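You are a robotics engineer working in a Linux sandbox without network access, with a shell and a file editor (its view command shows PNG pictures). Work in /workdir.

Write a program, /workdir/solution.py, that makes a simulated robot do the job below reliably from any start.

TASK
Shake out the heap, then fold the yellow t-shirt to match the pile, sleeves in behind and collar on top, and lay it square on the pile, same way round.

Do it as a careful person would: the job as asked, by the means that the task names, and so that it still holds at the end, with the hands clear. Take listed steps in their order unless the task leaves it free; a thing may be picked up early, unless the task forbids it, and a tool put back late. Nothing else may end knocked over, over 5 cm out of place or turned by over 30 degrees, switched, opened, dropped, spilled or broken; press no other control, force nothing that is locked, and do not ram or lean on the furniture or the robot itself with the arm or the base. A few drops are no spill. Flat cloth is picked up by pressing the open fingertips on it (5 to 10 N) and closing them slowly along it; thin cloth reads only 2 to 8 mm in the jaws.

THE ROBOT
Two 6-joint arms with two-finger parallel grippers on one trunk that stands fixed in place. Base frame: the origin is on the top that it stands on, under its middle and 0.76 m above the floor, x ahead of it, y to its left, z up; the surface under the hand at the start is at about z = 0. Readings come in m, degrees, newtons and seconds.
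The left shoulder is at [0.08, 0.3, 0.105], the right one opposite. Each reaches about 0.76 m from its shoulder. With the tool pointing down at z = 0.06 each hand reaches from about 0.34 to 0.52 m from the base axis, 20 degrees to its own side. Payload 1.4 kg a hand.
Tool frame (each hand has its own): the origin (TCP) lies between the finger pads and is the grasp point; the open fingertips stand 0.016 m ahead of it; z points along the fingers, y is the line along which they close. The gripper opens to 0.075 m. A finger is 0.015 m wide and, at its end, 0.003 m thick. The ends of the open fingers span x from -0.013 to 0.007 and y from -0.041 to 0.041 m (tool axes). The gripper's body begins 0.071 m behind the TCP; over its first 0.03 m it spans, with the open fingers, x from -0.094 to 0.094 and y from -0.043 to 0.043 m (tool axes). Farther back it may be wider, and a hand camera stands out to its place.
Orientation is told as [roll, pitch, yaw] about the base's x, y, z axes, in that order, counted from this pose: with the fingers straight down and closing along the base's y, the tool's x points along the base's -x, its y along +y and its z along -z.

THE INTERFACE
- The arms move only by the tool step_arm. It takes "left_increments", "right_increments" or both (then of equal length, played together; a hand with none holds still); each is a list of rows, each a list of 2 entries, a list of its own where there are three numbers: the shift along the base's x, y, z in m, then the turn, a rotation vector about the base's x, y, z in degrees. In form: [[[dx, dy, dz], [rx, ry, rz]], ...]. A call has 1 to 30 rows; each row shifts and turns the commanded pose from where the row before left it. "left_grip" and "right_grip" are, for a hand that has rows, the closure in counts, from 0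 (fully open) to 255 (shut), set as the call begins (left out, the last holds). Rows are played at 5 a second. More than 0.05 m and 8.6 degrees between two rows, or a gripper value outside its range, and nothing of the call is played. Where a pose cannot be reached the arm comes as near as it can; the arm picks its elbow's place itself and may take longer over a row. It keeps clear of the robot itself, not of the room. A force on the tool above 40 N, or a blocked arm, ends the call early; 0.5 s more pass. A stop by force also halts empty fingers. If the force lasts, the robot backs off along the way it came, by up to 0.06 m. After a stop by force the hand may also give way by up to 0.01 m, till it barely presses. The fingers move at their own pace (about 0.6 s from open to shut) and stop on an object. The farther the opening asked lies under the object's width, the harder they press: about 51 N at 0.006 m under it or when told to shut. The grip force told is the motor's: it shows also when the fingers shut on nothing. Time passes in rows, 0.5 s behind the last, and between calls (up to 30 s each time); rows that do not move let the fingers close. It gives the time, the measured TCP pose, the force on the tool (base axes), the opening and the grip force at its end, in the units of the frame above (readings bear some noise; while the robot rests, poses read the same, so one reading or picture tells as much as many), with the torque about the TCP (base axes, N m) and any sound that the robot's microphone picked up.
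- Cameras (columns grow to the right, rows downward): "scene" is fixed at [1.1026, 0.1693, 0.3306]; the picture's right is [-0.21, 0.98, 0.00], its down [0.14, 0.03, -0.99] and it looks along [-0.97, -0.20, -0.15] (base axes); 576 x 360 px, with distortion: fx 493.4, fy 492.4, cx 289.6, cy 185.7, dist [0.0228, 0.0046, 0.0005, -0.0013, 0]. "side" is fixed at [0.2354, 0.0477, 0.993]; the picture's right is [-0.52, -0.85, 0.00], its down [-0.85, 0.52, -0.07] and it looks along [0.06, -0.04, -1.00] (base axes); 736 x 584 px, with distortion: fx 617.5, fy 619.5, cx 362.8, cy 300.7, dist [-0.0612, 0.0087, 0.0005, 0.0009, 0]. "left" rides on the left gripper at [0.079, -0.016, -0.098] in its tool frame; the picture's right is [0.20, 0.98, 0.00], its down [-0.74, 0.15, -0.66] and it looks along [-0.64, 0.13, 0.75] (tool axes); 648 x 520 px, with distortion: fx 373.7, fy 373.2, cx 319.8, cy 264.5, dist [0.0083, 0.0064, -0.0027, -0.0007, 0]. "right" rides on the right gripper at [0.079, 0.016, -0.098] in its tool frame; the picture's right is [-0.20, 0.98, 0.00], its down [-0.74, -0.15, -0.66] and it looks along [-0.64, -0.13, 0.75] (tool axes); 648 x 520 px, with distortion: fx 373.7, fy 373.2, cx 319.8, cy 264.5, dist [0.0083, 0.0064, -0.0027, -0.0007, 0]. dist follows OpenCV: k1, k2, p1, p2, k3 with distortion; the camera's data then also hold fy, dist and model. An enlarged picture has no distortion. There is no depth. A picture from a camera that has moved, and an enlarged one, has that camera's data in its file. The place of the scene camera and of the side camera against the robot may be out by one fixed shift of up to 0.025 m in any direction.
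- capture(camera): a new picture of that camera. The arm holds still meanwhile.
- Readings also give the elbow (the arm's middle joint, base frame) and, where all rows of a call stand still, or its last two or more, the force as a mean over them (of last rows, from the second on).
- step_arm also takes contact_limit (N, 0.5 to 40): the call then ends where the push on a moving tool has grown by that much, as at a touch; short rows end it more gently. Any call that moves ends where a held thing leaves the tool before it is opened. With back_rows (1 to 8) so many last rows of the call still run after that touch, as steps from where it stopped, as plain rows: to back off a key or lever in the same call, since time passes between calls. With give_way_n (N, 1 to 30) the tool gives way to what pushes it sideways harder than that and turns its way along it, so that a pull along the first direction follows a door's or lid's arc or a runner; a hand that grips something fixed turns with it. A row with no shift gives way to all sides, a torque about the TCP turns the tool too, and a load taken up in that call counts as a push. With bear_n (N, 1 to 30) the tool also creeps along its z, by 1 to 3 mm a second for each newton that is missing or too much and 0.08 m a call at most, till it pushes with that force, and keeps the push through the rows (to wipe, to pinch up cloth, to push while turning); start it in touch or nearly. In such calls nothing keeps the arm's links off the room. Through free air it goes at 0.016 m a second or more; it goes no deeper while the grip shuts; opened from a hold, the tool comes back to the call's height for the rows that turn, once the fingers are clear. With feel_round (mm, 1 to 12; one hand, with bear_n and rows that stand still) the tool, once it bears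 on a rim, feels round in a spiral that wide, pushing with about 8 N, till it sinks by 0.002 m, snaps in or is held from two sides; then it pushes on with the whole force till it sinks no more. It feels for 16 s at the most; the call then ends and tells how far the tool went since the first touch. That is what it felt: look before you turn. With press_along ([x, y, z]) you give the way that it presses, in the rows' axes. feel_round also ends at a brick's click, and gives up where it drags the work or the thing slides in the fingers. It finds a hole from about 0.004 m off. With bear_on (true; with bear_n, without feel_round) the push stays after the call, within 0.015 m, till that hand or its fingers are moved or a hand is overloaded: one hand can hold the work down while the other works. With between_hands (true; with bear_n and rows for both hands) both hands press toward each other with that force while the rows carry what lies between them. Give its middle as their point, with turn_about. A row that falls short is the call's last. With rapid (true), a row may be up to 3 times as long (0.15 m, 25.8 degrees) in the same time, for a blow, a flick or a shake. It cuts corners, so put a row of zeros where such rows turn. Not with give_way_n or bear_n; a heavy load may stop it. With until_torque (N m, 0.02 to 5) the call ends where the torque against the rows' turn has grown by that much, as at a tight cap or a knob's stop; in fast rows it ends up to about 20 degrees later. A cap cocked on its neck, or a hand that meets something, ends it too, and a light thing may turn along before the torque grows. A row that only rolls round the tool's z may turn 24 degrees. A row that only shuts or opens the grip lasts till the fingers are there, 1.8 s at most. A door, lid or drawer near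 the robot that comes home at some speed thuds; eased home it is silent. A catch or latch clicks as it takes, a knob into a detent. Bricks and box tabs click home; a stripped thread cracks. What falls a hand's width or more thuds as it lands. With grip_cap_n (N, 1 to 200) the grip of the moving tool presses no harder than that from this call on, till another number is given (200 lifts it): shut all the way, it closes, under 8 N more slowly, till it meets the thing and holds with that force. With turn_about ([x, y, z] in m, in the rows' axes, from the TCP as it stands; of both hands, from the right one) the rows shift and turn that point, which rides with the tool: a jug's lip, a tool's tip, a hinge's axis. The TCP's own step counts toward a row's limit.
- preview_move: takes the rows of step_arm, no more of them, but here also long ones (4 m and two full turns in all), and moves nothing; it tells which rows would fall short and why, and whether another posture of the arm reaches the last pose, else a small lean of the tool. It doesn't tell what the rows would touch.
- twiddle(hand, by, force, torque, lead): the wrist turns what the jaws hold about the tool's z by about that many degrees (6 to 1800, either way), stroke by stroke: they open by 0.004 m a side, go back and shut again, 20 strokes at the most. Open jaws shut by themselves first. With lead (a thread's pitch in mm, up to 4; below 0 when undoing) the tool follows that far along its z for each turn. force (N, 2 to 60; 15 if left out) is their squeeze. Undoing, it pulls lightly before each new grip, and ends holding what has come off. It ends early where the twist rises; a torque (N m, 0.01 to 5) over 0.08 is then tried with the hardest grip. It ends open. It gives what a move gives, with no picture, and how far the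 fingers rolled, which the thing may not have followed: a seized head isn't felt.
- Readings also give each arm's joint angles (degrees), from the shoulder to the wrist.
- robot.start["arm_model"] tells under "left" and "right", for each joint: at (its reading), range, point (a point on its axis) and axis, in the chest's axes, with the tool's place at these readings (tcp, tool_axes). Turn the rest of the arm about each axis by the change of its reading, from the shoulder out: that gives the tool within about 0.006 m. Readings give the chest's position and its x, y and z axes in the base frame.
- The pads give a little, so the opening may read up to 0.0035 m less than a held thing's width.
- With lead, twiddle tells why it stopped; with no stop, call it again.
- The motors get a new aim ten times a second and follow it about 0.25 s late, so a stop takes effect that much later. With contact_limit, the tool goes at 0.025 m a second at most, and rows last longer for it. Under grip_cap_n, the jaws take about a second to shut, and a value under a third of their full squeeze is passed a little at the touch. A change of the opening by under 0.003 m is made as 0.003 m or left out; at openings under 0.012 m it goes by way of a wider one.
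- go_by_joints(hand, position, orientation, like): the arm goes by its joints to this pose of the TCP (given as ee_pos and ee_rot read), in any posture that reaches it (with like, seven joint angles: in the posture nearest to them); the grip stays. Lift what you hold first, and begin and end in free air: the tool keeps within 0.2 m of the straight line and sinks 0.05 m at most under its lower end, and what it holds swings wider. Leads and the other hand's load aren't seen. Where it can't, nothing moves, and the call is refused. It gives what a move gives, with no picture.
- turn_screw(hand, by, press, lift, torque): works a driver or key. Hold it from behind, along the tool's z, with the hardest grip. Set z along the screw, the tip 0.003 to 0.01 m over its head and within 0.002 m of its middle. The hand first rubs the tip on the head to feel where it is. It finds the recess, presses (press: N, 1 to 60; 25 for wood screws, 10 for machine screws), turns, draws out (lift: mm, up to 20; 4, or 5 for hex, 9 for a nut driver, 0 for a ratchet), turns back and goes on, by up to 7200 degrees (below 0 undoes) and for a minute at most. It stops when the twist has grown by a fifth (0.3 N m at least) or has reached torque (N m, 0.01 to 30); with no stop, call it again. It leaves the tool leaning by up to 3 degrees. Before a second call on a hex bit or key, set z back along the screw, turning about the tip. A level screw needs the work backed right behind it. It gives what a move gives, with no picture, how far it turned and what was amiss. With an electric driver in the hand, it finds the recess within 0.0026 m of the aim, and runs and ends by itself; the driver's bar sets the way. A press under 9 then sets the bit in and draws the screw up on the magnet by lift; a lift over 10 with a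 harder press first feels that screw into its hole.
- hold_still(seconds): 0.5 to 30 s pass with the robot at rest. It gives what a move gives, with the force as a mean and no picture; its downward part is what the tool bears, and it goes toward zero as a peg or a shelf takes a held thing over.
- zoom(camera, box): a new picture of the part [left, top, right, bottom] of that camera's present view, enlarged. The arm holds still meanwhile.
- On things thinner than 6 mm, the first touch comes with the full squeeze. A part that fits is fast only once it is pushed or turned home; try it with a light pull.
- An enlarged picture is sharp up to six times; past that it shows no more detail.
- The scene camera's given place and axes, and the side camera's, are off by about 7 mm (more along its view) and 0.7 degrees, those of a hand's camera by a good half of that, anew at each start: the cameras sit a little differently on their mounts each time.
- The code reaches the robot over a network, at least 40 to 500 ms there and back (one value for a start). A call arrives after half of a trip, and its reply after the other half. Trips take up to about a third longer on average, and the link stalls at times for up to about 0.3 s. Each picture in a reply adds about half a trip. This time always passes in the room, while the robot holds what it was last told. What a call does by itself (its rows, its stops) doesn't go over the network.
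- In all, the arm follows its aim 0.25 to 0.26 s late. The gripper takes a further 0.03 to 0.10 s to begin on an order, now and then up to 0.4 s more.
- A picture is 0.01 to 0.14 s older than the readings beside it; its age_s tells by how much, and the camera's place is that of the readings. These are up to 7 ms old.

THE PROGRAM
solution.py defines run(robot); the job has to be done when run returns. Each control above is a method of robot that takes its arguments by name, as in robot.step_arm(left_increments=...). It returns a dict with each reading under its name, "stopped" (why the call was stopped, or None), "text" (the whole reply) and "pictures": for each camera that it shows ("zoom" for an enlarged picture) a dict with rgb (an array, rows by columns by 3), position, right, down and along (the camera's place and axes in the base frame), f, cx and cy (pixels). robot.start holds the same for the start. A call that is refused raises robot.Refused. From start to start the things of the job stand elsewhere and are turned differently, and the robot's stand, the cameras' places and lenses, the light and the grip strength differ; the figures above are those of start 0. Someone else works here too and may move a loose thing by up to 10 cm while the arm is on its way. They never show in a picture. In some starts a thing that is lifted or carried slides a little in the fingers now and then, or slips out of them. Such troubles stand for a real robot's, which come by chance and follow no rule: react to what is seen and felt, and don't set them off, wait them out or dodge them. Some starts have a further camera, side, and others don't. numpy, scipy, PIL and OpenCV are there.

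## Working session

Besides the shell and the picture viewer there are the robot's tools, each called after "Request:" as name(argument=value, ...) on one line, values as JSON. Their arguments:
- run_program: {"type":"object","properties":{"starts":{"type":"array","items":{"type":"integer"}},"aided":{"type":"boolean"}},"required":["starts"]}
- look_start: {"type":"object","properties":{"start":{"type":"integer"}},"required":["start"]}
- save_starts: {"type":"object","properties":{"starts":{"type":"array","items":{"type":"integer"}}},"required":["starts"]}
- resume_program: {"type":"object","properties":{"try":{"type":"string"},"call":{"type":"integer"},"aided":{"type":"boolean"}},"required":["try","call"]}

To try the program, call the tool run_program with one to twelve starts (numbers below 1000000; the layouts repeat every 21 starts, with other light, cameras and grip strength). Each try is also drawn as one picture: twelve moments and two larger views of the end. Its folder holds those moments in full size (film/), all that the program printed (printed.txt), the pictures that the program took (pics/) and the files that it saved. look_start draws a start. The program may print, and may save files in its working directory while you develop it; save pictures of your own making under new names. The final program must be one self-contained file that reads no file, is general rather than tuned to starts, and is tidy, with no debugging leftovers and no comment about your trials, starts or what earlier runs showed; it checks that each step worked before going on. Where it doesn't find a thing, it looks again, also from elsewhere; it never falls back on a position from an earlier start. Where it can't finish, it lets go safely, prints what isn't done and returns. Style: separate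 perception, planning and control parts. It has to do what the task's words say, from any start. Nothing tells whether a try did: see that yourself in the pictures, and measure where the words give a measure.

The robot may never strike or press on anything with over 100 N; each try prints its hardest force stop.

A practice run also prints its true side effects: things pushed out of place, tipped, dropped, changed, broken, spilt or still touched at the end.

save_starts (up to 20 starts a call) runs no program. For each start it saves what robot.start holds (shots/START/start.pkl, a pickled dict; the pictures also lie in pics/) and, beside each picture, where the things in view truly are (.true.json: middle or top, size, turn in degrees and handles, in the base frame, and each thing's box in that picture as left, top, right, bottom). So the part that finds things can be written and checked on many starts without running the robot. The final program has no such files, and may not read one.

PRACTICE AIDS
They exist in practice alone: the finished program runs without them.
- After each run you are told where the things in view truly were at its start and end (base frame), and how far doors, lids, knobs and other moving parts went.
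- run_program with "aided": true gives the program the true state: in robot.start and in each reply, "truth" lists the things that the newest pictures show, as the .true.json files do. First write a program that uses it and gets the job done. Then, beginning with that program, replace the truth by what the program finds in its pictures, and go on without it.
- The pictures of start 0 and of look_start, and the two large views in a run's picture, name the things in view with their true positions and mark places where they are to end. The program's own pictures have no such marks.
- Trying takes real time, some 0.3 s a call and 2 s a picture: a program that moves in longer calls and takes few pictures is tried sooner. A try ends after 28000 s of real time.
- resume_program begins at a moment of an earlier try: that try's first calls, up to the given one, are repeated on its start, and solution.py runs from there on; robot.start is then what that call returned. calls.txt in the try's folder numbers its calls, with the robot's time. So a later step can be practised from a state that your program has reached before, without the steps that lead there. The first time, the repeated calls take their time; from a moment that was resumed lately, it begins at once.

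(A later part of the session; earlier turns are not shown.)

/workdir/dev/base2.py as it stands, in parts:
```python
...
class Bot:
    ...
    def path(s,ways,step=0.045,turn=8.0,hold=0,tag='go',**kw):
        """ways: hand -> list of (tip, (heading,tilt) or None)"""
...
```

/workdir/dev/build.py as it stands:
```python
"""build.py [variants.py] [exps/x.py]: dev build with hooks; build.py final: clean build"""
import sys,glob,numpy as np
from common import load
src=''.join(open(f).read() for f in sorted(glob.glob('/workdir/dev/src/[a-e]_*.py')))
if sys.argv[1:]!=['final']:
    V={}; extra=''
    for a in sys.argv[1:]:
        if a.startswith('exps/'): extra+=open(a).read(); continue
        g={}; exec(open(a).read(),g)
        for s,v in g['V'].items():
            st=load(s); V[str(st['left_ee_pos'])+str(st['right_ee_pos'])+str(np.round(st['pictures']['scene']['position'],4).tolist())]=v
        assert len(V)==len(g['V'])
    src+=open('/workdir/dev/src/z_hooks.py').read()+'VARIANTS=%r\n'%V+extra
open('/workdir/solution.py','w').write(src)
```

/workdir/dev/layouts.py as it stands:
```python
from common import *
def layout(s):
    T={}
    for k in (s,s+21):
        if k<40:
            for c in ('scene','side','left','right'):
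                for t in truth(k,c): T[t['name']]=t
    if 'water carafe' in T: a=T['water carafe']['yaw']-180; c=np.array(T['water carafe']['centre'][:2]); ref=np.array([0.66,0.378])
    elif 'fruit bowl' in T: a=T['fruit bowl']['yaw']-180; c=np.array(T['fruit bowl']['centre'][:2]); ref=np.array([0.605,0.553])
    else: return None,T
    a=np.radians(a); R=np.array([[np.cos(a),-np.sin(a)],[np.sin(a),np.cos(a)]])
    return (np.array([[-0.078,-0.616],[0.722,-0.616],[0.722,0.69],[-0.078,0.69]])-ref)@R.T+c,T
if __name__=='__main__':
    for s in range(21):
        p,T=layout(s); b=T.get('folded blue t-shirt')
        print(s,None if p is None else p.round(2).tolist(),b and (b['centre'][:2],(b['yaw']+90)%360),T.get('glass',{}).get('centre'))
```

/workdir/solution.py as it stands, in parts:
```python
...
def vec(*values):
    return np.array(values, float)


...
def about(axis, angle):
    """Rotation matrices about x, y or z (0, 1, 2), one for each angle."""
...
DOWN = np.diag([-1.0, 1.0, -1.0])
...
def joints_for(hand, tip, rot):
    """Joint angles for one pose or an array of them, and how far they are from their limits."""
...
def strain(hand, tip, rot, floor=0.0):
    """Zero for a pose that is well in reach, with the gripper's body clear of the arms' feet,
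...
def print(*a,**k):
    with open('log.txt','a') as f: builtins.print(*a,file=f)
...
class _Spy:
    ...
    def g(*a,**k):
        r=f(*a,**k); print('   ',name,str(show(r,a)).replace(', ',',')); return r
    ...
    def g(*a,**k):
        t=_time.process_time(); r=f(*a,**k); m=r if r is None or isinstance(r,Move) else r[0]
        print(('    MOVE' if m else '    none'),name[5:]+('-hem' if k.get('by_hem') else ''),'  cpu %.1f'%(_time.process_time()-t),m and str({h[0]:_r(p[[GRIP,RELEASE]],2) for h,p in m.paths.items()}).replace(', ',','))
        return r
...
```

```bash
cd /workdir/dev; python3 ex.py 035 "" ; cat ex.py | head -40
```

```text
    LOOK 3 views 1 area 0.0676 centre [0.369, 0.005] shift [0.002, 0.007] TRUTH c [0.391, 0.003, 0.012] top 0.044 open 0.46 neck [0.576, 0.006, 0.002] own [[0.18, 0.016, 0.007], [0.164, -0.037, 0.002], [0.467, -0.015, 0.001], [0.504, -0.024, 0.019]]
    find_laid [([0.586,0.003],179.5),0.4177,[1,-1],{1: 0.0027,-1: 0.001},{1: 0.0101,-1: 0.0062},1.0]
    MOVE halve   cpu 2.1 {'l': [[0.36,0.06,0.0,84.65,-34.29,0.01],[0.39,0.08,0.02,5.02,-23.01,-42.92]],'r': [[0.36,-0.04,0.0,89.6,41.2,-0.01],[0.29,0.07,0.02,22.83,41.16,-7.17]]}
[10] carry   t=139.3 w=141 |l29 [0.423,-0.096,0.215] [-66,10,5] F[4,-1,2] g0.002 |r29 [0.323,-0.131,0.22] [-16,-35,17] F[2,1,1] g0.0029
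[11] carry   t=140.1 w=151 |l1 [0.425,-0.104,0.242] [-68,8,0] F[-8,4,-4] g0.002 |r1 [0.327,-0.126,0.242] [-19,-38,19] F[1,0,1] g0.0029
[13] carry   t=142.8 w=179 |l10 [0.392,0.08,0.025] [-44,23,4] F[-2,-1,2] g0.002 |r10 [0.298,0.059,0.03] [-8,-42,23] F[-1,-5,0] g0.0029
    LOOK 17 views 1 area 0.0504 centre [0.373, -0.042] shift [0.002, 0.006] TRUTH c [0.37, -0.029, 0.017] top 0.053 open 0.34 neck [0.38, -0.151, 0.002] own [[0.458, -0.044, 0.002], [0.271, -0.084, 0.002], [0.365, -0.069, 0.006], [0.436, -0.081, 0.001]]
    find_package [([0.411,-0.144],114.7),0.2457,0.2555,0.015,False]
"""ex.py RUN [box] : the scene pictures and the maps of a resumed try, and its log in short"""
import sys,glob,re
from common import *
d=glob.glob(f'../runs/{sys.argv[1]}_start*')[0]; x0,x1,y0,y1=eval(sys.argv[2]) if len(sys.argv)>2 and sys.argv[2] else (0.1,0.62,-0.1,0.42); W=400; ims=[]
pat=sys.argv[3] if len(sys.argv)>3 else 'MOVE|none|LOOK|find_package|find_laid|off_sq|carry|Error|Not done|STOP'
for l in open(d+'/log.txt'):
    if re.search(pat,l): print(l.rstrip()[:330])
for f in sorted(glob.glob(d+'/map_*.png'))[1:]:
    im=rd(f)[int((x0+0.1)/0.002):int((x1+0.1)/0.002),int((y0+0.7)/0.002):int((y1+0.7)/0.002)][::-1,::-1]
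    im=cv2.resize(im,(W,W),interpolation=cv2.INTER_CUBIC); m=im.astype(np.float32); im=np.clip(m*215/np.percentile(m,99),0,255).astype(np.uint8).copy(); cv2.putText(im,f[-7:-4],(2,14),0,0.5,(255,0,0),1); ims.append(im)
fs=sorted(glob.glob(d+'/pics/*scene.png')); n=sum('pic scene' in l for l in open(d+'/log.txt'))
for f in fs[-n:]:
    im=rd(f); log=np.log(im.astype(np.float32)+6); ye=((log[...,1]-log[...,2]>0.58)&(log[...,0]-log[...,1]<0.4)&(log[...,0]>log[...,1])).astype(np.uint8)
    k,lab,st,ce=cv2.connectedComponentsWithStats(ye); c=ce[1+st[1:,4].argmax()] if k>1 else (288,180)
    im=cv2.resize(cv2.getRectSubPix(im,(190,190),(float(c[0]),float(c[1]))),(W,W),interpolation=cv2.INTER_CUBIC); cv2.putText(im,f.split('/')[-1],(2,14),0,0.5,(255,0,0),1); ims.append(im)
save('m.png',sheet(ims,4))
```

View /workdir/dev/out/m.png

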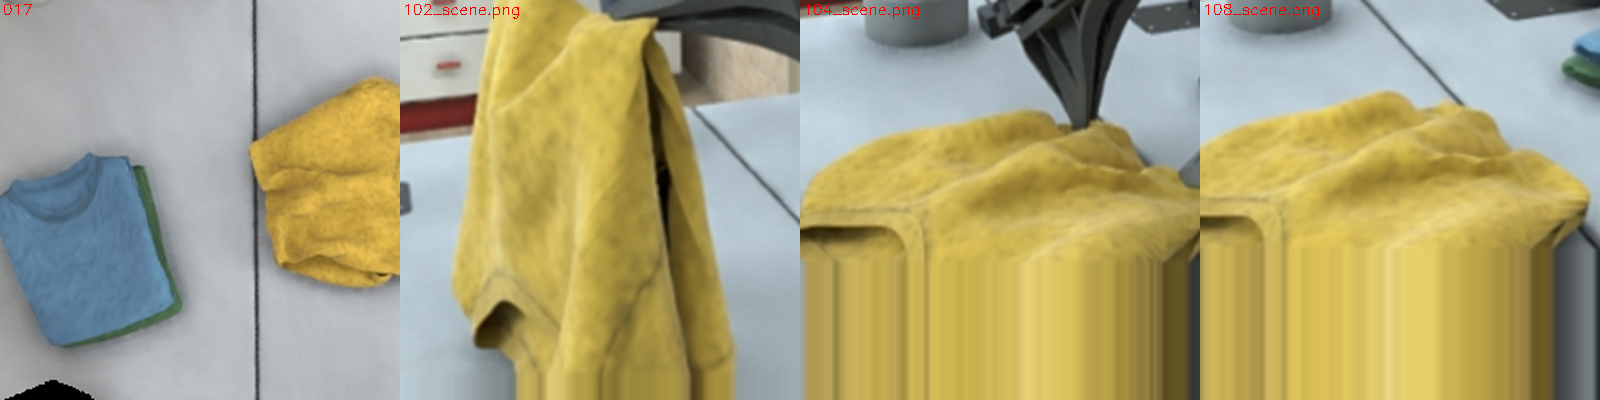

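```bash
cd /workdir/dev; ls ../runs | tail -45 | tr '\n' ' '; echo; cat v29.py; grep -l "stroke\|def push" exps/*.py src_0*/*.py; for d in ../runs/029_start*; do echo $d; grep -E "MOVE|LOOK" $d/log.txt | sed -E 's/ +cpu.*//; s/.*LOOK ([0-9]+) views ([0-9]) area ([0-9.]+).*top ([0-9.]+) open ([0-9.]+).*/[\1 a\3 z\4 o\5]/' | tr -s ' ' | tr '\n' ' ' | sed 's/MOVE //g'; echo; done
```

```text
025_start47 026_start47 027_start47 028_start47 029_start12 029_start16 029_start19 029_start2 029_start20 029_start26 029_start27 029_start3 029_start31 029_start34 029_start39 029_start4 030_start47 031_start47 032_start47 033_start47 034_start47 035_start47 fk_dry fk_start0 fk_start1 fk_start10 fk_start11 fk_start12 fk_start13 fk_start14 fk_start15 fk_start16 fk_start17 fk_start18 fk_start19 fk_start2 fk_start20 fk_start27 fk_start3 fk_start4 fk_start5 fk_start6 fk_start7 fk_start8 fk_start9 
V={26:dict(),27:dict(HALVE_LIFT=0.18,HALVE_BACK=0.15),31:dict(HALVE_LIFT=0.22,HALVE_BACK=0.19),2:dict(CARRY_U=0.06),4:dict(CARRY_U=0.085),19:dict(CREASE=0.214),
3:dict(),12:dict(),16:dict(),34:dict(TWIST_EARLY=False),39:dict(TWIST_EARLY=False),20:dict(TWIST_EARLY=False)}
src_010/d_control.py
src_010/z_hooks.py
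src_020/d_control.py
src_020/z_hooks.py
src_021/d_control.py
src_021/z_hooks.py
src_022/d_control.py
src_022/z_hooks.py
src_024/d_control.py
src_024/z_hooks.py
src_028/d_control.py
src_028/z_hooks.py
src_031/d_control.py
src_031/z_hooks.py
src_033/d_control.py
src_033/z_hooks.py
../runs/029_start12
[4 a0.0250 z0.116 o0.19]  draw [15 a0.0525 z0.051 o0.38]  shake [29 a0.1274 z0.038 o0.87]  shake-hem [47 a0.1123 z0.033 o0.77]  shake-hem [61 a0.1305 z0.033 o0.89]  shake-hem [76 a0.1050 z0.03 o0.72]  shake-hem [90 a0.1172 z0.034 o0.81]  shake-hem [105 a0.1216 z0.065 o0.82] 
../runs/029_start16
[4 a0.0257 z0.116 o0.19]  draw [15 a0.0534 z0.045 o0.39]  shake [29 a0.0997 z0.039 o0.67]  shake-hem [43 a0.1003 z0.039 o0.68]  shake-hem [57 a0.1001 z0.039 o0.68]  shake-hem [75 a0.1253 z0.037 o0.83]  tuck [86 a0.0963 z0.026 o0.65]  tuck [91 a0.0963 z0.026 o0.65]  tuck [102 a0.0699 z0.032 o0.48]  halve [120 a0.0566 z0.042 o0.38] 
../runs/029_start19
[4 a0.0267 z0.116 o0.19]  draw [15 a0.0572 z0.048 o0.41]  shake [29 a0.1336 z0.028 o0.9]  shake-hem [43 a0.1282 z0.03 o0.86]  tuck [54 a0.1050 z0.03 o0.73]  tuck [65 a0.0955 z0.034 o0.66]  tuck [76 a0.0747 z0.028 o0.52]  tuck [87 a0.0727 z0.041 o0.51] 
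../runs/029_start2
[4 a0.0291 z0.116 o0.19]  draw [15 a0.0547 z0.055 o0.37]  shake [33 a0.1227 z0.035 o0.82]  shake-hem [48 a0.1344 z0.032 o0.89]  tuck [64 a0.1340 z0.032 o0.88]  tuck [75 a0.0985 z0.031 o0.66]  tuck [80 a0.0985 z0.031 o0.66]  tuck [91 a0.0755 z0.032 o0.52]  halve [105 a0.0425 z0.044 o0.3]  carry [118 a0.0575 z0.083 o0.39] 
../runs/029_start20
[4 a0.0259 z0.116 o0.19]  draw [15 a0.0425 z0.044 o0.32]  shake [29 a0.0539 z0.05 o0.37]  draw [40 a0.0557 z0.05 o0.4]  shake [54 a0.0672 z0.028 o0.47]  draw [65 a0.0475 z0.05 o0.34]  shake [80 a0.0910 z0.052 o0.6]  shake [95 a0.0908 z0.06 o0.6] 
../runs/029_start26
[4 a0.0251 z0.116 o0.18]  draw [15 a0.0497 z0.038 o0.36]  shake [29 a0.0902 z0.042 o0.63]  shake [43 a0.0933 z0.044 o0.64]  shake-hem [56 a0.1292 z0.029 o0.87]  tuck [71 a0.1000 z0.028 o0.69]  tuck [83 a0.0717 z0.031 o0.5]  halve [96 a0.0461 z0.038 o0.33]  carry [109 a0.0574 z0.082 o0.41] 
../runs/029_start27
[4 a0.0254 z0.116 o0.19]  draw [15 a0.0486 z0.041 o0.35]  shake [31 a0.1241 z0.033 o0.83]  shake-hem [47 a0.1409 z0.023 o0.94]  tuck [64 a0.1025 z0.029 o0.7]  tuck [77 a0.0774 z0.036 o0.54]  halve [101 a0.0469 z0.053 o0.32] 
../runs/029_start3
[4 a0.0261 z0.116 o0.19]  draw [15 a0.0595 z0.049 o0.42]  shake [29 a0.1261 z0.041 o0.85]  shake-hem [44 a0.1197 z0.031 o0.8]  shake-hem [59 a0.1267 z0.034 o0.85]  shake-hem [73 a0.1223 z0.037 o0.82]  shake-hem [88 a0.1247 z0.031 o0.84]  tuck [99 a0.0983 z0.027 o0.67]  tuck [110 a0.0787 z0.034 o0.55]  halve [124 a0.0466 z0.04 o0.33] 
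../runs/029_start31
[4 a0.0271 z0.116 o0.19]  draw [15 a0.0507 z0.05 o0.36]  shake [29 a0.1089 z0.029 o0.74]  shake-hem [43 a0.1356 z0.034 o0.9]  tuck [54 a0.1070 z0.03 o0.73]  tuck [65 a0.0794 z0.028 o0.55]  halve [79 a0.0532 z0.041 o0.37] 
../runs/029_start34
[4 a0.0258 z0.116 o0.19]  draw [15 a0.0516 z0.053 o0.38]  shake [30 a0.1060 z0.047 o0.73]  shake-hem [44 a0.1065 z0.047 o0.73]  shake-hem [61 a0.1174 z0.052 o0.8]  tuck [75 a0.1148 z0.051 o0.78]  tuck [80 a0.1148 z0.051 o0.78]  tuck [91 a0.0653 z0.049 o0.46]  halve [105 a0.0425 z0.042 o0.31]  carry [119 a0.0449 z0.056 o0.32] 
../runs/029_start39
[4 a0.0261 z0.116 o0.19]  draw [15 a0.0535 z0.042 o0.38]  shake [29 a0.0924 z0.035 o0.62]  shake [43 a0.1315 z0.033 o0.87]  shake-hem [58 a0.1338 z0.047 o0.89]  tuck [69 a0.1104 z0.033 o0.75]  tuck [80 a0.0785 z0.028 o0.55]  halve [93 a0.0528 z0.04 o0.37] 
../runs/029_start4
[4 a0.0265 z0.116 o0.19]  draw [15 a0.0537 z0.032 o0.38]  shake [30 a0.0900 z0.066 o0.6]  shake-hem [35 a0.0899 z0.066 o0.6]  shake-hem [50 a0.1192 z0.027 o0.8]  tuck [61 a0.0932 z0.03 o0.63]  tuck [76 a0.0681 z0.04 o0.47]  halve [94 a0.0459 z0.053 o0.32]  carry [107 a0.0544 z0.081 o0.39] 
```

```bash
cd /workdir/dev; python3 story.py 029 all 160 "(0.08,0.64,-0.3,0.42)"; cat story.py; cat common.py
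```

```text
(1488, 1600, 3)
"""story.py RUN STARTS [W] [box] [from]: one row of maps per start, each labelled with the move that led to it"""
import sys,glob,re
from common import *
run=sys.argv[1]; starts=sys.argv[2].split(',') if sys.argv[2]!='all' else sorted([d.split('start')[1] for d in glob.glob(f'../runs/{run}_start*')],key=int)
W=int(sys.argv[3]) if len(sys.argv)>3 else 200; x0,x1,y0,y1=eval(sys.argv[4]) if len(sys.argv)>4 and sys.argv[4] else (0.08,0.68,-0.36,0.28)
sel=eval(sys.argv[5]) if len(sys.argv)>5 else slice(1,None); cols=1600//W; rows=[]
for s in starts:
    d=f'../runs/{run}_start{s}'; lab={}; last=''
    for l in open(d+'/log.txt'):
        m=re.match(r'\s+plan_(\w+) \((\[.*?\]),(None)?',l)
        if m and not m[3]: last=m[1][:5]+re.sub(r"[\[\]']",'',m[2])
        m=re.match(r'\s+MOVE (\S*)',l)
        if m: last=m[1]
        m=re.match(r'\s+LOOK (\d+)',l)
        if m: lab[int(m[1])]=last; last=''
    ims=[]
    for f in sorted(glob.glob(d+'/map_*.png'))[sel]:
        im=rd(f)[int((x0+0.1)/0.002):int((x1+0.1)/0.002),int((y0+0.7)/0.002):int((y1+0.7)/0.002)][::-1,::-1]; n=int(f[-7:-4])
        im=cv2.resize(im,(W,int(W*im.shape[0]/im.shape[1])),interpolation=cv2.INTER_AREA if W<im.shape[1] else cv2.INTER_CUBIC); cv2.putText(im,f'{s}:{n} {lab.get(n,"")}',(2,12),0,0.45,(255,0,0),1); ims.append(im)
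    if not ims: continue
    if len(sys.argv)>6: rows+=ims
    else: rows+=ims+[np.zeros_like(ims[0])]*(-len(ims)%cols)
out=sheet(rows,cols); save('m.png',out); print(out.shape)
import pickle, json, numpy as np, cv2, os
def load(s):
    return pickle.load(open(f'/workdir/shots/{s}/start.pkl','rb'))
def truth(s,cam='side'):
    return json.load(open(f'/workdir/shots/{s}/pics/000_{cam}.true.json'))['things']
def save(name,rgb):
    cv2.imwrite('/workdir/dev/out/'+name,cv2.cvtColor(np.ascontiguousarray(rgb),cv2.COLOR_RGB2BGR))
def sheet(ims,cols,size=None,labels=None):
    if size is None: size=ims[0].shape[1::-1]
    rows=(len(ims)+cols-1)//cols
    out=np.zeros((rows*size[1],cols*size[0],3),np.uint8)
    for i,im in enumerate(ims):
        if im.ndim==2: im=np.dstack([im]*3)
        t=cv2.resize(im,size,interpolation=cv2.INTER_AREA)
        if labels is not None: cv2.putText(t,str(labels[i]),(4,16),0,0.55,(255,0,0),2)
        out[i//cols*size[1]:(i//cols+1)*size[1],i%cols*size[0]:(i%cols+1)*size[0]]=t
    return out
def project(p,X):
    X=np.asarray(X,float); d=X-p['position']
    z=d@p['along']; x=(d@p['right'])/z; y=(d@p['down'])/z
    if p.get('dist') is not None:
        k1,k2,p1,p2,k3=p['dist']; r2=x*x+y*y
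        s=1+k1*r2+k2*r2*r2+k3*r2**3
        x,y=x*s+2*p1*x*y+p2*(r2+2*x*x), y*s+p1*(r2+2*y*y)+2*p2*x*y
    return np.stack([p['f']*x+p['cx'],p.get('fy',p['f'])*y+p['cy']],-1)
def topview(p,z=0,xr=(-0.2,0.8),yr=(-0.75,0.75),res=0.003):
    xs=np.arange(xr[1],xr[0],-res); ys=np.arange(yr[1],yr[0],-res)
    Y,X=np.meshgrid(ys,xs)
    uv=project(p,np.stack([X,Y,np.full_like(X,z)],-1)).astype(np.float32)
    return cv2.remap(p['rgb'],uv[...,0],uv[...,1],cv2.INTER_LINEAR)
def rd(path):
    return cv2.cvtColor(cv2.imread(path),cv2.COLOR_BGR2RGB)
def pic(path):
    j=json.load(open(path[:-4]+'.json')); p={k:(np.array(v) if isinstance(v,list) else v) for k,v in j.items()}; p['rgb']=rd(path); return p
```

View /workdir/dev/out/m.png

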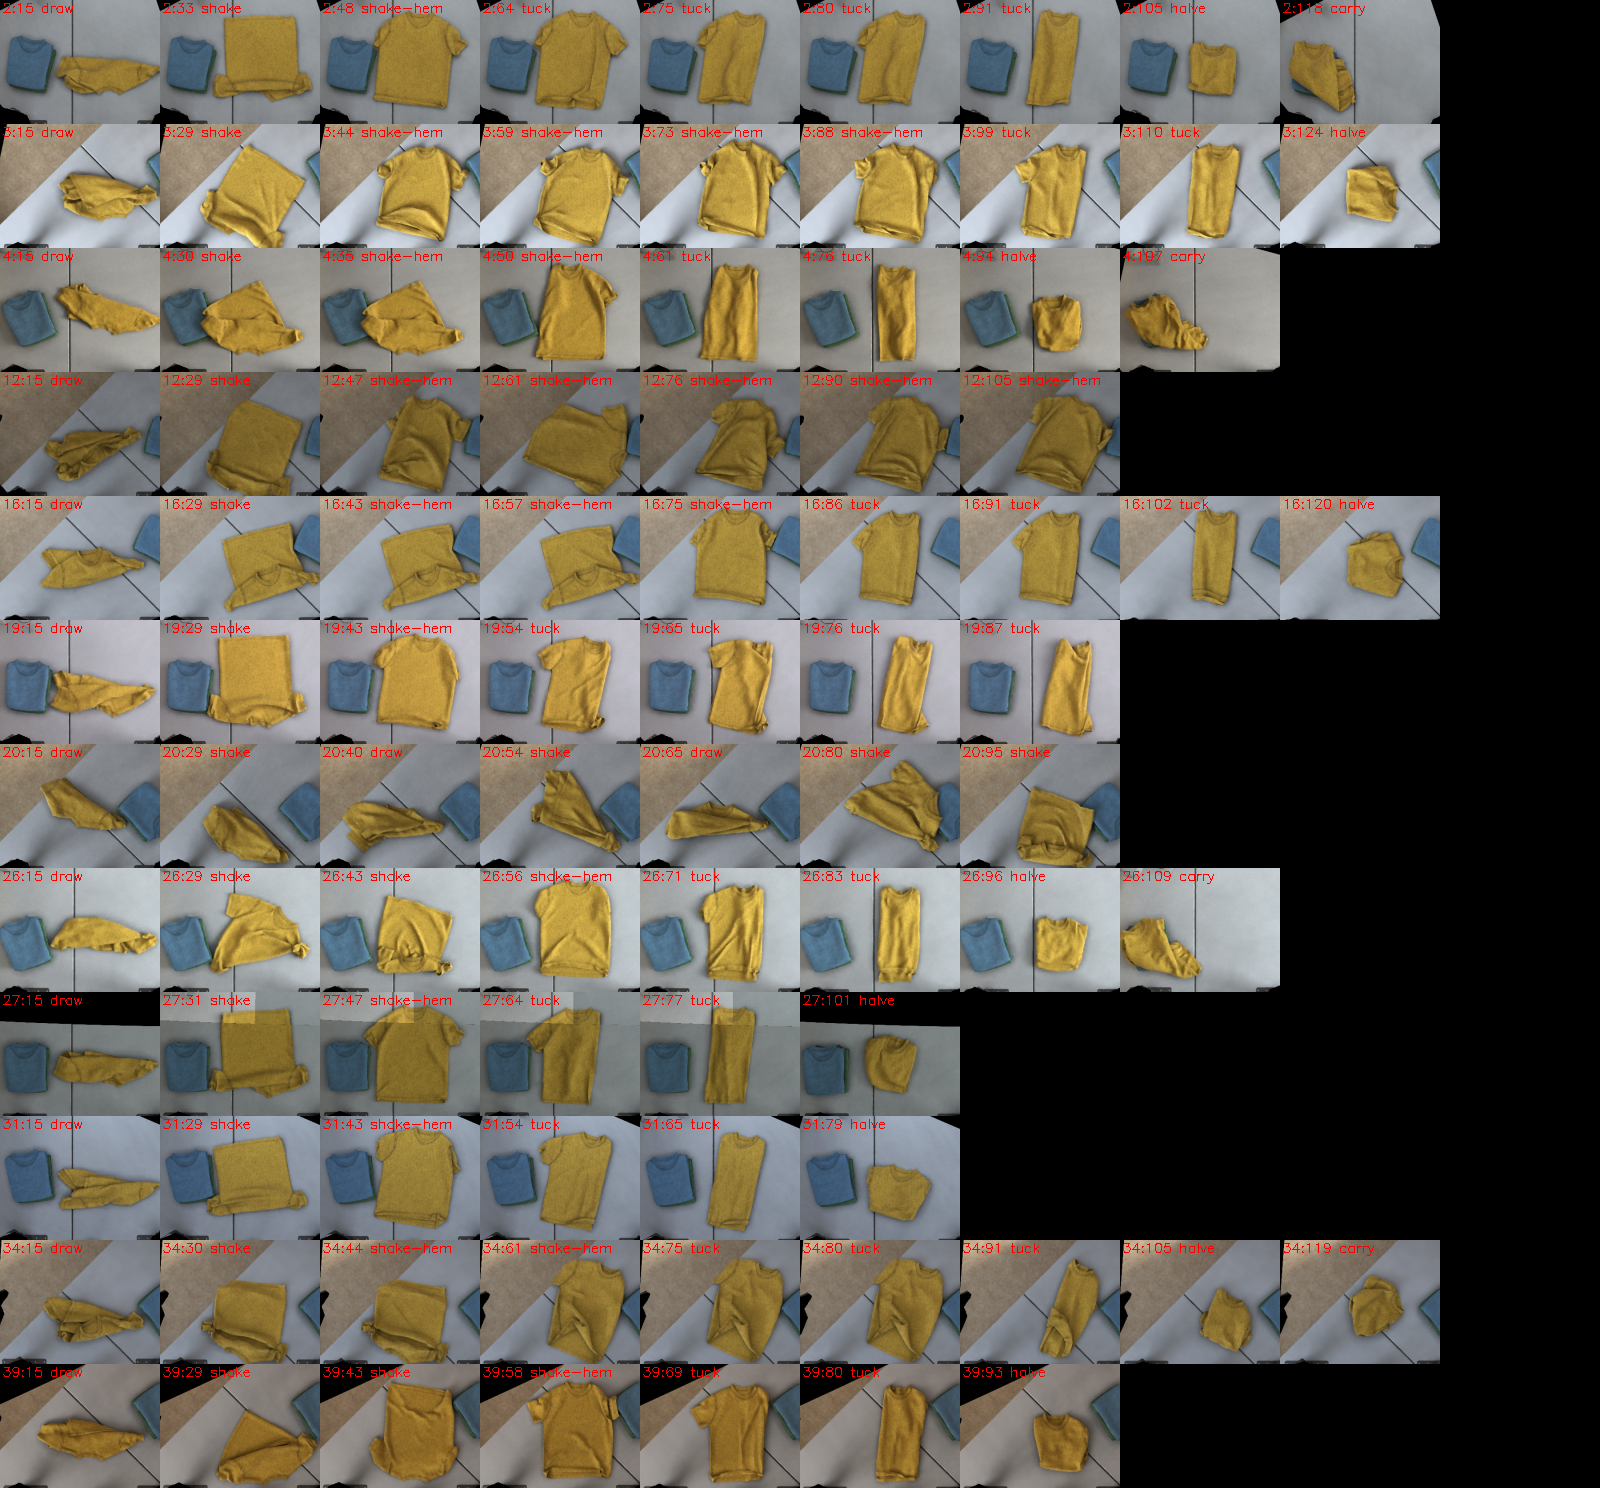

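```bash
cd /workdir/dev; python3 build.py final; cat > t17.py <<'E'
import sys; sys.path.insert(0,'/workdir')
from solution import *
for y in (0.135,0.1,0.17):
  for z in (0.40,0.44,0.48):
    out=[]
    for x in (0.08,0.12,0.16,0.2,0.24):
        tw,ln,hd=(g.ravel() for g in np.meshgrid(np.arange(-120,61,10),np.arange(0,141,5),np.arange(-40,41,10)))
        rots=about(2,tw)@about(1,-ln)@about(2,hd-tw)@DOWN
        tip=np.tile(vec(x,y,z),(len(tw),1))
        s=strain('left',tip,rots); q=joints_for('left',tip,rots)[0]
        c=s*100+np.maximum(35-q[:,2],0)*3+ln*0.1+np.abs(hd)*0.1
        i=c.argmin(); out.append('x%.2f s%.1f tw%d ln%d hd%d el%d'%(x,s[i],tw[i],ln[i],hd[i],q[i,2]))
    print(y,z,' | '.join(out))
E
python3 t17.py; cat dry.py; cat fake3.py
```

```text
0.135 0.4 x0.08 s13.5 tw-90 ln140 hd-10 el172 | x0.12 s3.7 tw-80 ln135 hd-20 el168 | x0.16 s0.0 tw-70 ln80 hd0 el93 | x0.20 s0.0 tw-50 ln60 hd0 el73 | x0.24 s0.0 tw-40 ln55 hd0 el63
0.135 0.44 x0.08 s13.5 tw-90 ln140 hd-10 el163 | x0.12 s0.0 tw-80 ln140 hd-20 el161 | x0.16 s0.0 tw-70 ln85 hd0 el88 | x0.20 s0.0 tw-50 ln65 hd0 el62 | x0.24 s0.0 tw-50 ln65 hd0 el60
0.135 0.48 x0.08 s13.5 tw-90 ln140 hd-10 el154 | x0.12 s0.0 tw-80 ln140 hd-20 el152 | x0.16 s0.0 tw-70 ln85 hd0 el72 | x0.20 s0.0 tw-60 ln75 hd0 el58 | x0.24 s0.0 tw-50 ln70 hd0 el47
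0.1 0.4 x0.08 s0.0 tw-90 ln65 hd-10 el81 | x0.12 s0.0 tw-80 ln65 hd0 el82 | x0.16 s0.0 tw-60 ln55 hd0 el67 | x0.20 s0.0 tw-60 ln55 hd0 el65 | x0.24 s0.0 tw-60 ln55 hd0 el61
0.1 0.44 x0.08 s0.0 tw-100 ln85 hd0 el96 | x0.12 s0.0 tw-80 ln70 hd0 el73 | x0.16 s0.0 tw-70 ln65 hd0 el64 | x0.20 s0.0 tw-70 ln65 hd0 el61 | x0.24 s0.0 tw-50 ln60 hd0 el50
0.1 0.48 x0.08 s0.0 tw-100 ln85 hd0 el81 | x0.12 s0.0 tw-80 ln75 hd0 el64 | x0.16 s0.0 tw-70 ln75 hd0 el65 | x0.20 s0.0 tw-60 ln70 hd0 el52 | x0.24 s0.0 tw-60 ln70 hd0 el49
0.17 0.4 x0.08 s19.0 tw-120 ln40 hd-20 el13 | x0.12 s19.0 tw-110 ln40 hd0 el13 | x0.16 s15.9 tw-60 ln140 hd20 el172 | x0.20 s0.3 tw-50 ln130 hd20 el165 | x0.24 s0.0 tw-40 ln60 hd0 el70
0.17 0.44 x0.08 s19.2 tw-40 ln60 hd0 el13 | x0.12 s19.2 tw-100 ln50 hd30 el13 | x0.16 s14.8 tw-70 ln140 hd-40 el159 | x0.20 s0.0 tw-50 ln140 hd0 el160 | x0.24 s0.0 tw-40 ln65 hd0 el59
0.17 0.48 x0.08 s18.7 tw-110 ln135 hd40 el158 | x0.12 s19.1 tw-120 ln75 hd-40 el13 | x0.16 s5.9 tw-70 ln140 hd-40 el150 | x0.20 s0.0 tw-50 ln140 hd0 el150 | x0.24 s0.0 tw-50 ln75 hd0 el54
"""dry.py RUN:START:N : runs the dev build's _run on the stand-in, with the cloth taken from a map"""
import sys,os; import fake3; from fake3 import *
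r,s,n=sys.argv[1].split(':'); d='/workdir/runs/fk_dry'; os.system(f'rm -rf {d}; mkdir -p {d}'); os.chdir(d); m=fake3.m=module(); f=F(int(s)%21)
im=rd(f'/workdir/runs/{r}_start{s}/map_{int(n):03d}.png'); c=m.cell_of(GRID).astype(np.float32); w=cv2.remap(im,c[...,1],c[...,0],cv2.INTER_LINEAR)
ye=m.closed(m.classify(w)==m.SHIRT,2)&(m.norm(GRID-(0.35,0))<0.33); f.cloth[:]=0; f.cloth[ye]=np.c_[w[ye],np.full(ye.sum(),255)]; f.G=m.Frame(eval(sys.argv[2])[:2],eval(sys.argv[2])[2]); f.acts=['x']
m.run(f); print(f.acts,f.bad); os.system("grep -E 'MOVE|none|rough|suited|Error|Not done|File|find_pack' log.txt | cut -c1-250")
"""stand-in: kinematic arms (every row checked) and a drawn cloth.  fake3.py STARTS [noside] [K=V ...]"""
import sys,os,importlib.util,numpy as np,cv2
sys.path.insert(0,'/workdir/dev')
from common import *
from layouts import layout
A=np.array
def module():
    sp=importlib.util.spec_from_file_location('sol','/workdir/solution.py'); m=importlib.util.module_from_spec(sp); sp.loader.exec_module(m); return m
m=module(); RES=0.0015; ORG=A([-0.3,-0.9]); SH=(900,1200)
def px(p): return np.round(((A(p)-ORG)/RES)[...,::-1]*16).astype(np.int32)
def fill(im,p,c): cv2.fillPoly(im,[px(p)],c,cv2.LINE_8,4)
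def line(im,p,c,w=2): cv2.polylines(im,[px(p)],False,c,w,cv2.LINE_AA,4)
YEL=(185,140,35,255); DARK=(160,120,30,255); an=np.radians(np.linspace(-80,80,30))
FRONT=np.c_[0.06*np.cos(an),0.062*np.sin(an)]; SEAM=m.mirrored(m.TOP_EDGE[:3])+(0.012,0)
def move(im,F0,F1,flip=1):
    src=A([[0,0],[0.1,0],[0,0.1]]); M=cv2.getAffineTransform(np.float32(px(F0.world(src))/16),np.float32(px(F1.world(src*(flip,1)))/16))
    return cv2.warpAffine(im,M,SH[::-1],flags=cv2.INTER_NEAREST)
GRID=np.moveaxis(np.indices(SH),0,-1)*RES+ORG
class F:
    class Refused(Exception): pass
    def __init__(s,n,side=True):
        s.start=load(n); s.st=dict(s.start,text='',stopped=None); s.bad=[]; s.path=None; s.z=0.004; s.acts=[]
        if not side: s.start['pictures'].pop('side')
        tp,T=layout(n%21); tp=layout(0)[0]+0.02 if tp is None else tp; s.bg=np.zeros(SH+(4,),np.uint8); s.bg[:]=(150,125,95,255); fill(s.bg,tp,(160,162,168,255))
        b=T.get('folded blue t-shirt') or dict(centre=[0.75,0.02],yaw=169); s.pf=m.Frame(m.Frame(b['centre'][:2],b['yaw']-90).world((-0.1115,0)),b['yaw']-90)
        s.pile=np.zeros_like(s.bg); fill(s.pile,s.pf.world(m.FOLDED_OUTLINE),(70,115,160,255)); line(s.pile,s.pf.world(FRONT),(58,98,138,255),5)
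        p=load(n)['pictures']['side']; uv=project(p,np.dstack([GRID,np.full(SH,0.004)])).astype(np.float32)
        ye=(cv2.remap(m.classify(p['rgb']),uv[...,0],uv[...,1],cv2.INTER_NEAREST)==m.SHIRT)&(m.norm(GRID-T['yellow t-shirt']['centre'][:2])<0.17)
        s.cloth=np.zeros_like(s.bg); s.cloth[m.closed(ye,3)]=YEL
    def pose(s,h,st=None):
        st=st or s.st; R=m.Rotation.from_euler('xyz',st[h+'_ee_rot'],degrees=True).as_matrix()@m.DOWN; return A(st[h+'_ee_pos'])+R@m.TIP,R
    def preview_move(s,**k): return {'text':'every row is in reach'}
    def step_arm(s,**k):
        f=3 if k.get('rapid') else 1; was=getattr(s,'bore',False); s.bore='bear_n' in k; st=dict(s.st); lens=set(); notes=[]; hands=[h for h in m.HANDS if h+'_increments' in k]
        if s.path and any(k.get(h+'_grip',255)<250 for h in hands): s.act(s.path); s.path=None
        for h in hands:
            rows=k[h+'_increments']; assert 1<=len(rows)<=30; lens.add(len(rows))
            p=A(st[h+'_ee_pos']); R=s.pose(h)[1]; q0=m.joints_for(h,p+R@m.TIP,R)[0]
            if 'bear_n' in k and h+'_grip' not in k: p=p-A([0,0,0.001])
            for i,(d,w) in enumerate(rows):
                assert np.linalg.norm(d)<=0.05*f and np.linalg.norm(w)<=8.6*f,(d,w)
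                p=p+d; R=m.Rotation.from_rotvec(w,degrees=True).as_matrix()@R; tip=p+R@m.TIP; q,mg=m.joints_for(h,tip,R)
                crowd=m.strain(h,tip,R)-max(4-mg,0)
                if mg<-1.5 or np.abs(q-q0).max()>24*min(f,1.7) or crowd>(4 if tip[2]<0.16 else 14): notes.append('%s row %d %s margin %.0f jump %.0f crowd %.0f'%(h[0],i,tip.round(2),mg,np.abs(q-q0).max(),crowd))
                q0=q
                if s.path is not None and h in s.path: s.path[h].append(tip)
            st[h+'_ee_pos']=p.round(4).tolist(); st[h+'_ee_rot']=m.Rotation.from_matrix(R@m.DOWN.T).as_euler('xyz',degrees=True).round(2).tolist()
            if h+'_grip' in k: st[h+'_grip_width']=round(max(0.004*was,0.075*(1-k[h+'_grip']/255)),4)
        if was and any(k.get(h+'_grip')==255 for h in hands): s.path={h:[s.pose(h,st)[0]] for h in hands}; s.y0=m.angle_of(s.pose(hands[0],st)[1][:2,1])
        assert len(lens)==1
        st['time_s']+=lens.pop()*0.2+0.8; st['text']=' '.join(notes[:1]+notes[1:][-1:]); s.st=st
        if notes: s.bad.append((len(s.acts),len(notes),notes[len(notes)//2]))
        return st
    def act(s,path):
        P=np.mean([A(v) for v in path.values()],0); top=P[:,2].max(); a,b=P[0,:2],P[-1,:2]; back=m.angle_of(P[-6,:2]-b) if len(P)>6 else 0
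        span=m.norm(path['left'][0]-path['right'][0]) if len(path)==2 else 0
        def package(G):
            s.G=G; s.cloth[:]=0; fill(s.cloth,G.world(m.FOLDED_OUTLINE),YEL); line(s.cloth,G.world(FRONT),DARK,5); line(s.cloth,G.world(SEAM),DARK)
        if top>0.42 and len(path)==1:
            s.acts.append('draw'); s.G=G=m.Frame(m.Frame(b,back).world((0.215,0.085)),back-90); s.cloth[:]=0
            fill(s.cloth,G.world(m.mirrored(m.TOP_EDGE+[(0.09,0.23),(0.16,0.2),(0.16,0)])),YEL); line(s.cloth,G.world(SEAM),DARK)
        elif top>0.42:
            hem=m.norm(a-s.G.origin)>0.3 and s.acts[-1]!='draw'; s.acts.append('hem' if hem else 'shake'); s.cloth[:]=0
            s.G=G=m.Frame(m.Frame(b,back).world((0.425,0)),back+180) if hem else m.Frame(m.Frame(b,back).world((-0.05,0)),back)
            O=m.SHIRT_OUTLINE.copy(); O[:,1]=O[:,1].clip(-0.19,0.19); O[:,0]=O[:,0].clip(0,0.435 if hem else 1)
            fill(s.cloth,G.world(O),YEL); line(s.cloth,G.world(SEAM),DARK); s.acts.append(str((G.origin.round(2).tolist(),round(m.wrap(G.angle)))))
            if hem: line(s.cloth,G.world(FRONT),(140,105,25,255),5)
        elif span>0.25:
            s.acts.append('tuck'); t=s.G.local(a)[1]; s.cloth[s.G.local(GRID)[...,1]*np.sign(t)>abs(t)+0.006]=0
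            G=m.Frame(s.G.origin+b-a,s.G.angle); s.cloth=move(s.cloth,s.G,G); s.G=G
        elif span:
            d0,d1=[path['left'][i]-path['right'][i] for i in (0,-1)]; turn=m.wrap(m.angle_of(d1)-m.angle_of(d0)); halved=s.z>0.01
            G=m.Frame((0,0),s.G.angle+turn); package(m.Frame(b-G.world(s.G.local(a)-(0,0)),G.angle)); s.z=0.055 if P[-1,2]>0.045 else 0.013
            s.acts.append(('carry' if halved else 'halve')+str(((s.pf.local(s.G.world((0.1115,0)))-(0.1115,0)).round(3).tolist(),round(m.wrap(s.G.angle-s.pf.angle))) if s.z>0.04 else (s.G.origin.round(2).tolist(),round(m.wrap(s.G.angle)))))
        else:
            h=list(path)[0]; turn=m.wrap(m.angle_of(s.pose(h)[1][:2,1])-s.y0); G=m.Frame((0,0),s.G.angle+turn); package(m.Frame(b-G.world(s.G.local(a)),G.angle)); s.z=0.055 if P[-1,2]>0.045 else 0.013
            s.acts.append('drag'+str((s.G.local(a*0+b).round(2).tolist(),round(turn),(s.pf.local(s.G.world((0.1115,0)))-(0.1115,0)).round(3).tolist(),round(m.wrap(s.G.angle-s.pf.angle)))))
    def capture(s,camera):
        if camera in m.HANDS:
            sg=m.SIDE[camera]; R=s.pose(camera)[1]; ax=A([[0.20*sg,0.98,0],[-0.74,0.15*sg,-0.66],[-0.64,0.13*sg,0.75]]); U,_,V=np.linalg.svd(ax); ax=U@V@R.T
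            p=dict(position=A(s.st[camera+'_ee_pos'])+R@[0.079,-0.016*sg,-0.098],right=ax[0],down=ax[1],along=ax[2],f=373.7,cx=320,cy=264); size=(648,520)
        else: p=dict(s.start['pictures'][camera],dist=None); p['fy']=p['f']; size=p['rgb'].shape[1::-1]
        X,Y=np.meshgrid(np.arange(size[0]),np.arange(size[1])); d=np.dstack([(X-p['cx'])/p['f'],(Y-p['cy'])/p['f'],np.ones(X.shape)])@A([p['right'],p['down'],p['along']])
        out=np.zeros(size[::-1]+(3,),np.uint8); out[:]=(150,125,95)
        for z,layer in sorted([(0,s.bg),(0.038,s.pile),(s.z,s.cloth)],key=lambda l:l[0]):
            W=A(p['position'])+d*((z-p['position'][2])/np.minimum(d[...,2:],-0.01)); uv=((W[...,:2]+((0.008,-0.005) if camera=='side' else 0)-ORG)/RES).astype(np.float32)
            im=cv2.remap(layer,uv[...,1],uv[...,0],cv2.INTER_NEAREST); out[im[...,3]>0]=im[im[...,3]>0][:,:3]
        p['rgb']=out; return dict(s.st,pictures={camera:p})
if __name__=='__main__':
    for n in eval('['+sys.argv[1]+']'):
        d=f'/workdir/runs/fk_start{n}'; os.system(f'rm -rf {d}; mkdir -p {d}'); os.chdir(d); m=module(); f=F(n,'noside' not in sys.argv)
        for kv in sys.argv[2:]:
            if '=' in kv: setattr(m,kv.split('=')[0],eval(kv.split('=')[1])); m.VARIANTS={}
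        m.run(f); log=open('log.txt').read()
        print(n,'t=%.0f'%f.st['time_s'],' '.join(f.acts),[l for l in log.split('\n') if 'Not done' in l or 'Error' in l])
        for b in f.bad[:4]: print('      ',b)
```

```bash
cd /workdir/dev; ls ../runs | grep -E "^02[0-4]" | tr '\n' ' '; for v in 020 021 022 024 028; do echo; echo $v; grep -n -i "HEM_TURN\|by_hem" src_$v/c_planning.py | head -8 | cut -c1-220; done; cat crop.py
```

```text
020_start2 021_start0 021_start10 021_start11 021_start13 021_start17 021_start18 021_start19 021_start2 021_start4 021_start5 021_start6 021_start7 022_start5 023_start21 023_start22 023_start24 023_start28 023_start30 023_start32 023_start33 023_start36 023_start38 023_start44 023_start46 023_start47 024_start47 
020

021
17:HEM_TURN, HEM_SLACK, END_TILT = 0, -0.004, -15
217:def plan_shake(scene, room, edges, by_hem=False):
222:    opening, turn, slack = (0.034, HEM_TURN, HEM_SLACK) if by_hem else (0.04, 0, 0.01)
230:    if by_hem:

022
17:HEM_TURN, HEM_SLACK, END_TILT = 80, -0.004, -15
217:def plan_shake(scene, room, edges, by_hem=False):
222:    opening, turn, slack = (0.034, HEM_TURN, HEM_SLACK) if by_hem else (0.04, 0, 0.01)
230:    if by_hem:

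024
17:HEM_TURN, HEM_SLACK, END_TILT = 80, -0.004, -15
220:def plan_shake(scene, room, edges, by_hem=False):
225:    opening, turn, slack = (0.034, HEM_TURN, HEM_SLACK) if by_hem else (0.04, 0, 0.01)
233:    if by_hem:

028
17:HEM_TURN, HEM_SLACK, END_TILT, HEM_OPENING, HEM_MARGIN = 80, -0.004, -15, 0.028, 0.0
220:def plan_shake(scene, room, edges, by_hem=False):
225:    opening, margin, turn, slack = (HEM_OPENING, HEM_MARGIN, HEM_TURN, HEM_SLACK) if by_hem else (0.04, 0.01, 0, 0.01)
228:        edge = edge + by_hem * 0.018 * unit(across - SIDE[hand] * 90)
234:    if by_hem:
"""crop.py RUN W box S:N,N ... : enlarged maps"""
import sys,glob
from common import *
run=sys.argv[1]; W=int(sys.argv[2]); x0,x1,y0,y1=eval(sys.argv[3]) if sys.argv[3] else (0.06,0.66,-0.34,0.26); ims=[]
for a in sys.argv[4:]:
    s,ns=a.split(':'); r=run
    if '/' in s: r,s=s.split('/')
    fs=sorted(glob.glob(f'../runs/{r}_start{s}/map_*.png'))
    for n in ns.split(','):
        f=fs[int(n)] if n[0]=='-' else f'../runs/{r}_start{s}/map_{int(n):03d}.png'
        im=rd(f)[int((x0+0.1)/0.002):int((x1+0.1)/0.002),int((y0+0.7)/0.002):int((y1+0.7)/0.002)][::-1,::-1]
        im=cv2.resize(im,(W,int(W*im.shape[0]/im.shape[1])),interpolation=cv2.INTER_CUBIC)
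        m=im.astype(np.float32); im=np.clip(m*215/np.percentile(m,99),0,255).astype(np.uint8).copy()
        cv2.putText(im,f'{s}:{f[-7:-4]}',(2,14),0,0.5,(255,0,0),1); ims.append(im)
out=sheet(ims,1600//W); save('m.png',out); print(out.shape)
```

```bash
cd /workdir/dev; cat > hemlist.py <<'E'
import sys,glob,re
out=[]
for run in sys.argv[1].split(','):
  for d in sorted(glob.glob(f'../runs/{run}_start*')):
    s=d.split('start')[1]; last=''; v=''; prev=0
    for l in open(d+'/log.txt'):
        if l.startswith('variant'): v=l.split(' /')[0][8:].strip()
        m=re.match(r'\s+MOVE (\S*)',l)
        if m: last=m[1]
        m=re.match(r'\s+LOOK (\d+) views \d area (\S+)',l)
        if m:
            if last==sys.argv[2] and abs(float(m[2])-prev)>0.001: out.append(f'{run}/{s}:{m[1]}'); print(out[-1],v,m[2],file=sys.stderr)
            last=''; prev=float(m[2])
print(' '.join(out))
E
L=$(python3 hemlist.py 021,023 shake-hem); python3 crop.py 021 266 "(0.08,0.66,-0.33,0.25)" $L
```

```text
(1330, 1596, 3)021/10:86 {'MAX_T': 230, 'HEM_TURN': 45} 0.1147
021/10:100 {'MAX_T': 230, 'HEM_TURN': 45} 0.1220
021/11:100 {'MAX_T': 230, 'HEM_TURN': 80} 0.1100
021/17:48 {'MAX_T': 230, 'HEM_TURN': 45, 'TUCK_LIFT': 0.14, 'TUCK_ONWARD': 0.012} 0.1246
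021/19:44 {'MAX_T': 230, 'HEM_TURN': 80, 'HALF_LIFT': 0.18, 'HALF_BACK': 0.18, 'HALF_TRAVEL': 0.12} 0.1150
021/2:44 {'MAX_T': 230, 'HEM_TURN': 0} 0.1227
021/2:74 {'MAX_T': 230, 'HEM_TURN': 0} 0.1256
021/4:50 {'MAX_T': 230, 'HEM_TURN': 45, 'HALF_LIFT': 0.18, 'HALF_BACK': 0.18, 'HALF_TRAVEL': 0.12} 0.1114
021/4:64 {'MAX_T': 230, 'HEM_TURN': 45, 'HALF_LIFT': 0.18, 'HALF_BACK': 0.18, 'HALF_TRAVEL': 0.12} 0.0434
021/4:117 {'MAX_T': 230, 'HEM_TURN': 45, 'HALF_LIFT': 0.18, 'HALF_BACK': 0.18, 'HALF_TRAVEL': 0.12} 0.0988
021/5:48 {'MAX_T': 230, 'HEM_TURN': 80, 'TUCK_LIFT': 0.14, 'TUCK_ONWARD': 0.012} 0.1236
021/6:45 {'MAX_T': 230, 'HEM_TURN': 0, 'HALF_LIFT': 0.18, 'HALF_BACK': 0.18, 'HALF_TRAVEL': 0.12, 'TUCK_LIFT': 0.14, 'TUCK_ONWARD': 0.012} 0.1264
021/7:44 {'MAX_T': 230, 'HEM_TURN': 45, 'HALF_LIFT': 0.18, 'HALF_BACK': 0.18, 'HALF_TRAVEL': 0.12, 'TUCK_LIFT': 0.14, 'TUCK_ONWARD': 0.012} 0.1139
021/7:59 {'MAX_T': 230, 'HEM_TURN': 45, 'HALF_LIFT': 0.18, 'HALF_BACK': 0.18, 'HALF_TRAVEL': 0.12, 'TUCK_LIFT': 0.14, 'TUCK_ONWARD': 0.012} 0.1165
023/21:44 {} 0.1092
023/22:44 {} 0.1062
023/24:44 {} 0.1046
023/24:58 {} 0.1162
023/28:62 {} 0.1188
023/30:43 {} 0.1221
023/32:51 {} 0.1167
023/33:43 {} 0.1222
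023/36:48 {} 0.1231
023/38:43 {} 0.1240
023/46:43 {} 0.1243
023/47:43 {} 0.1346
```

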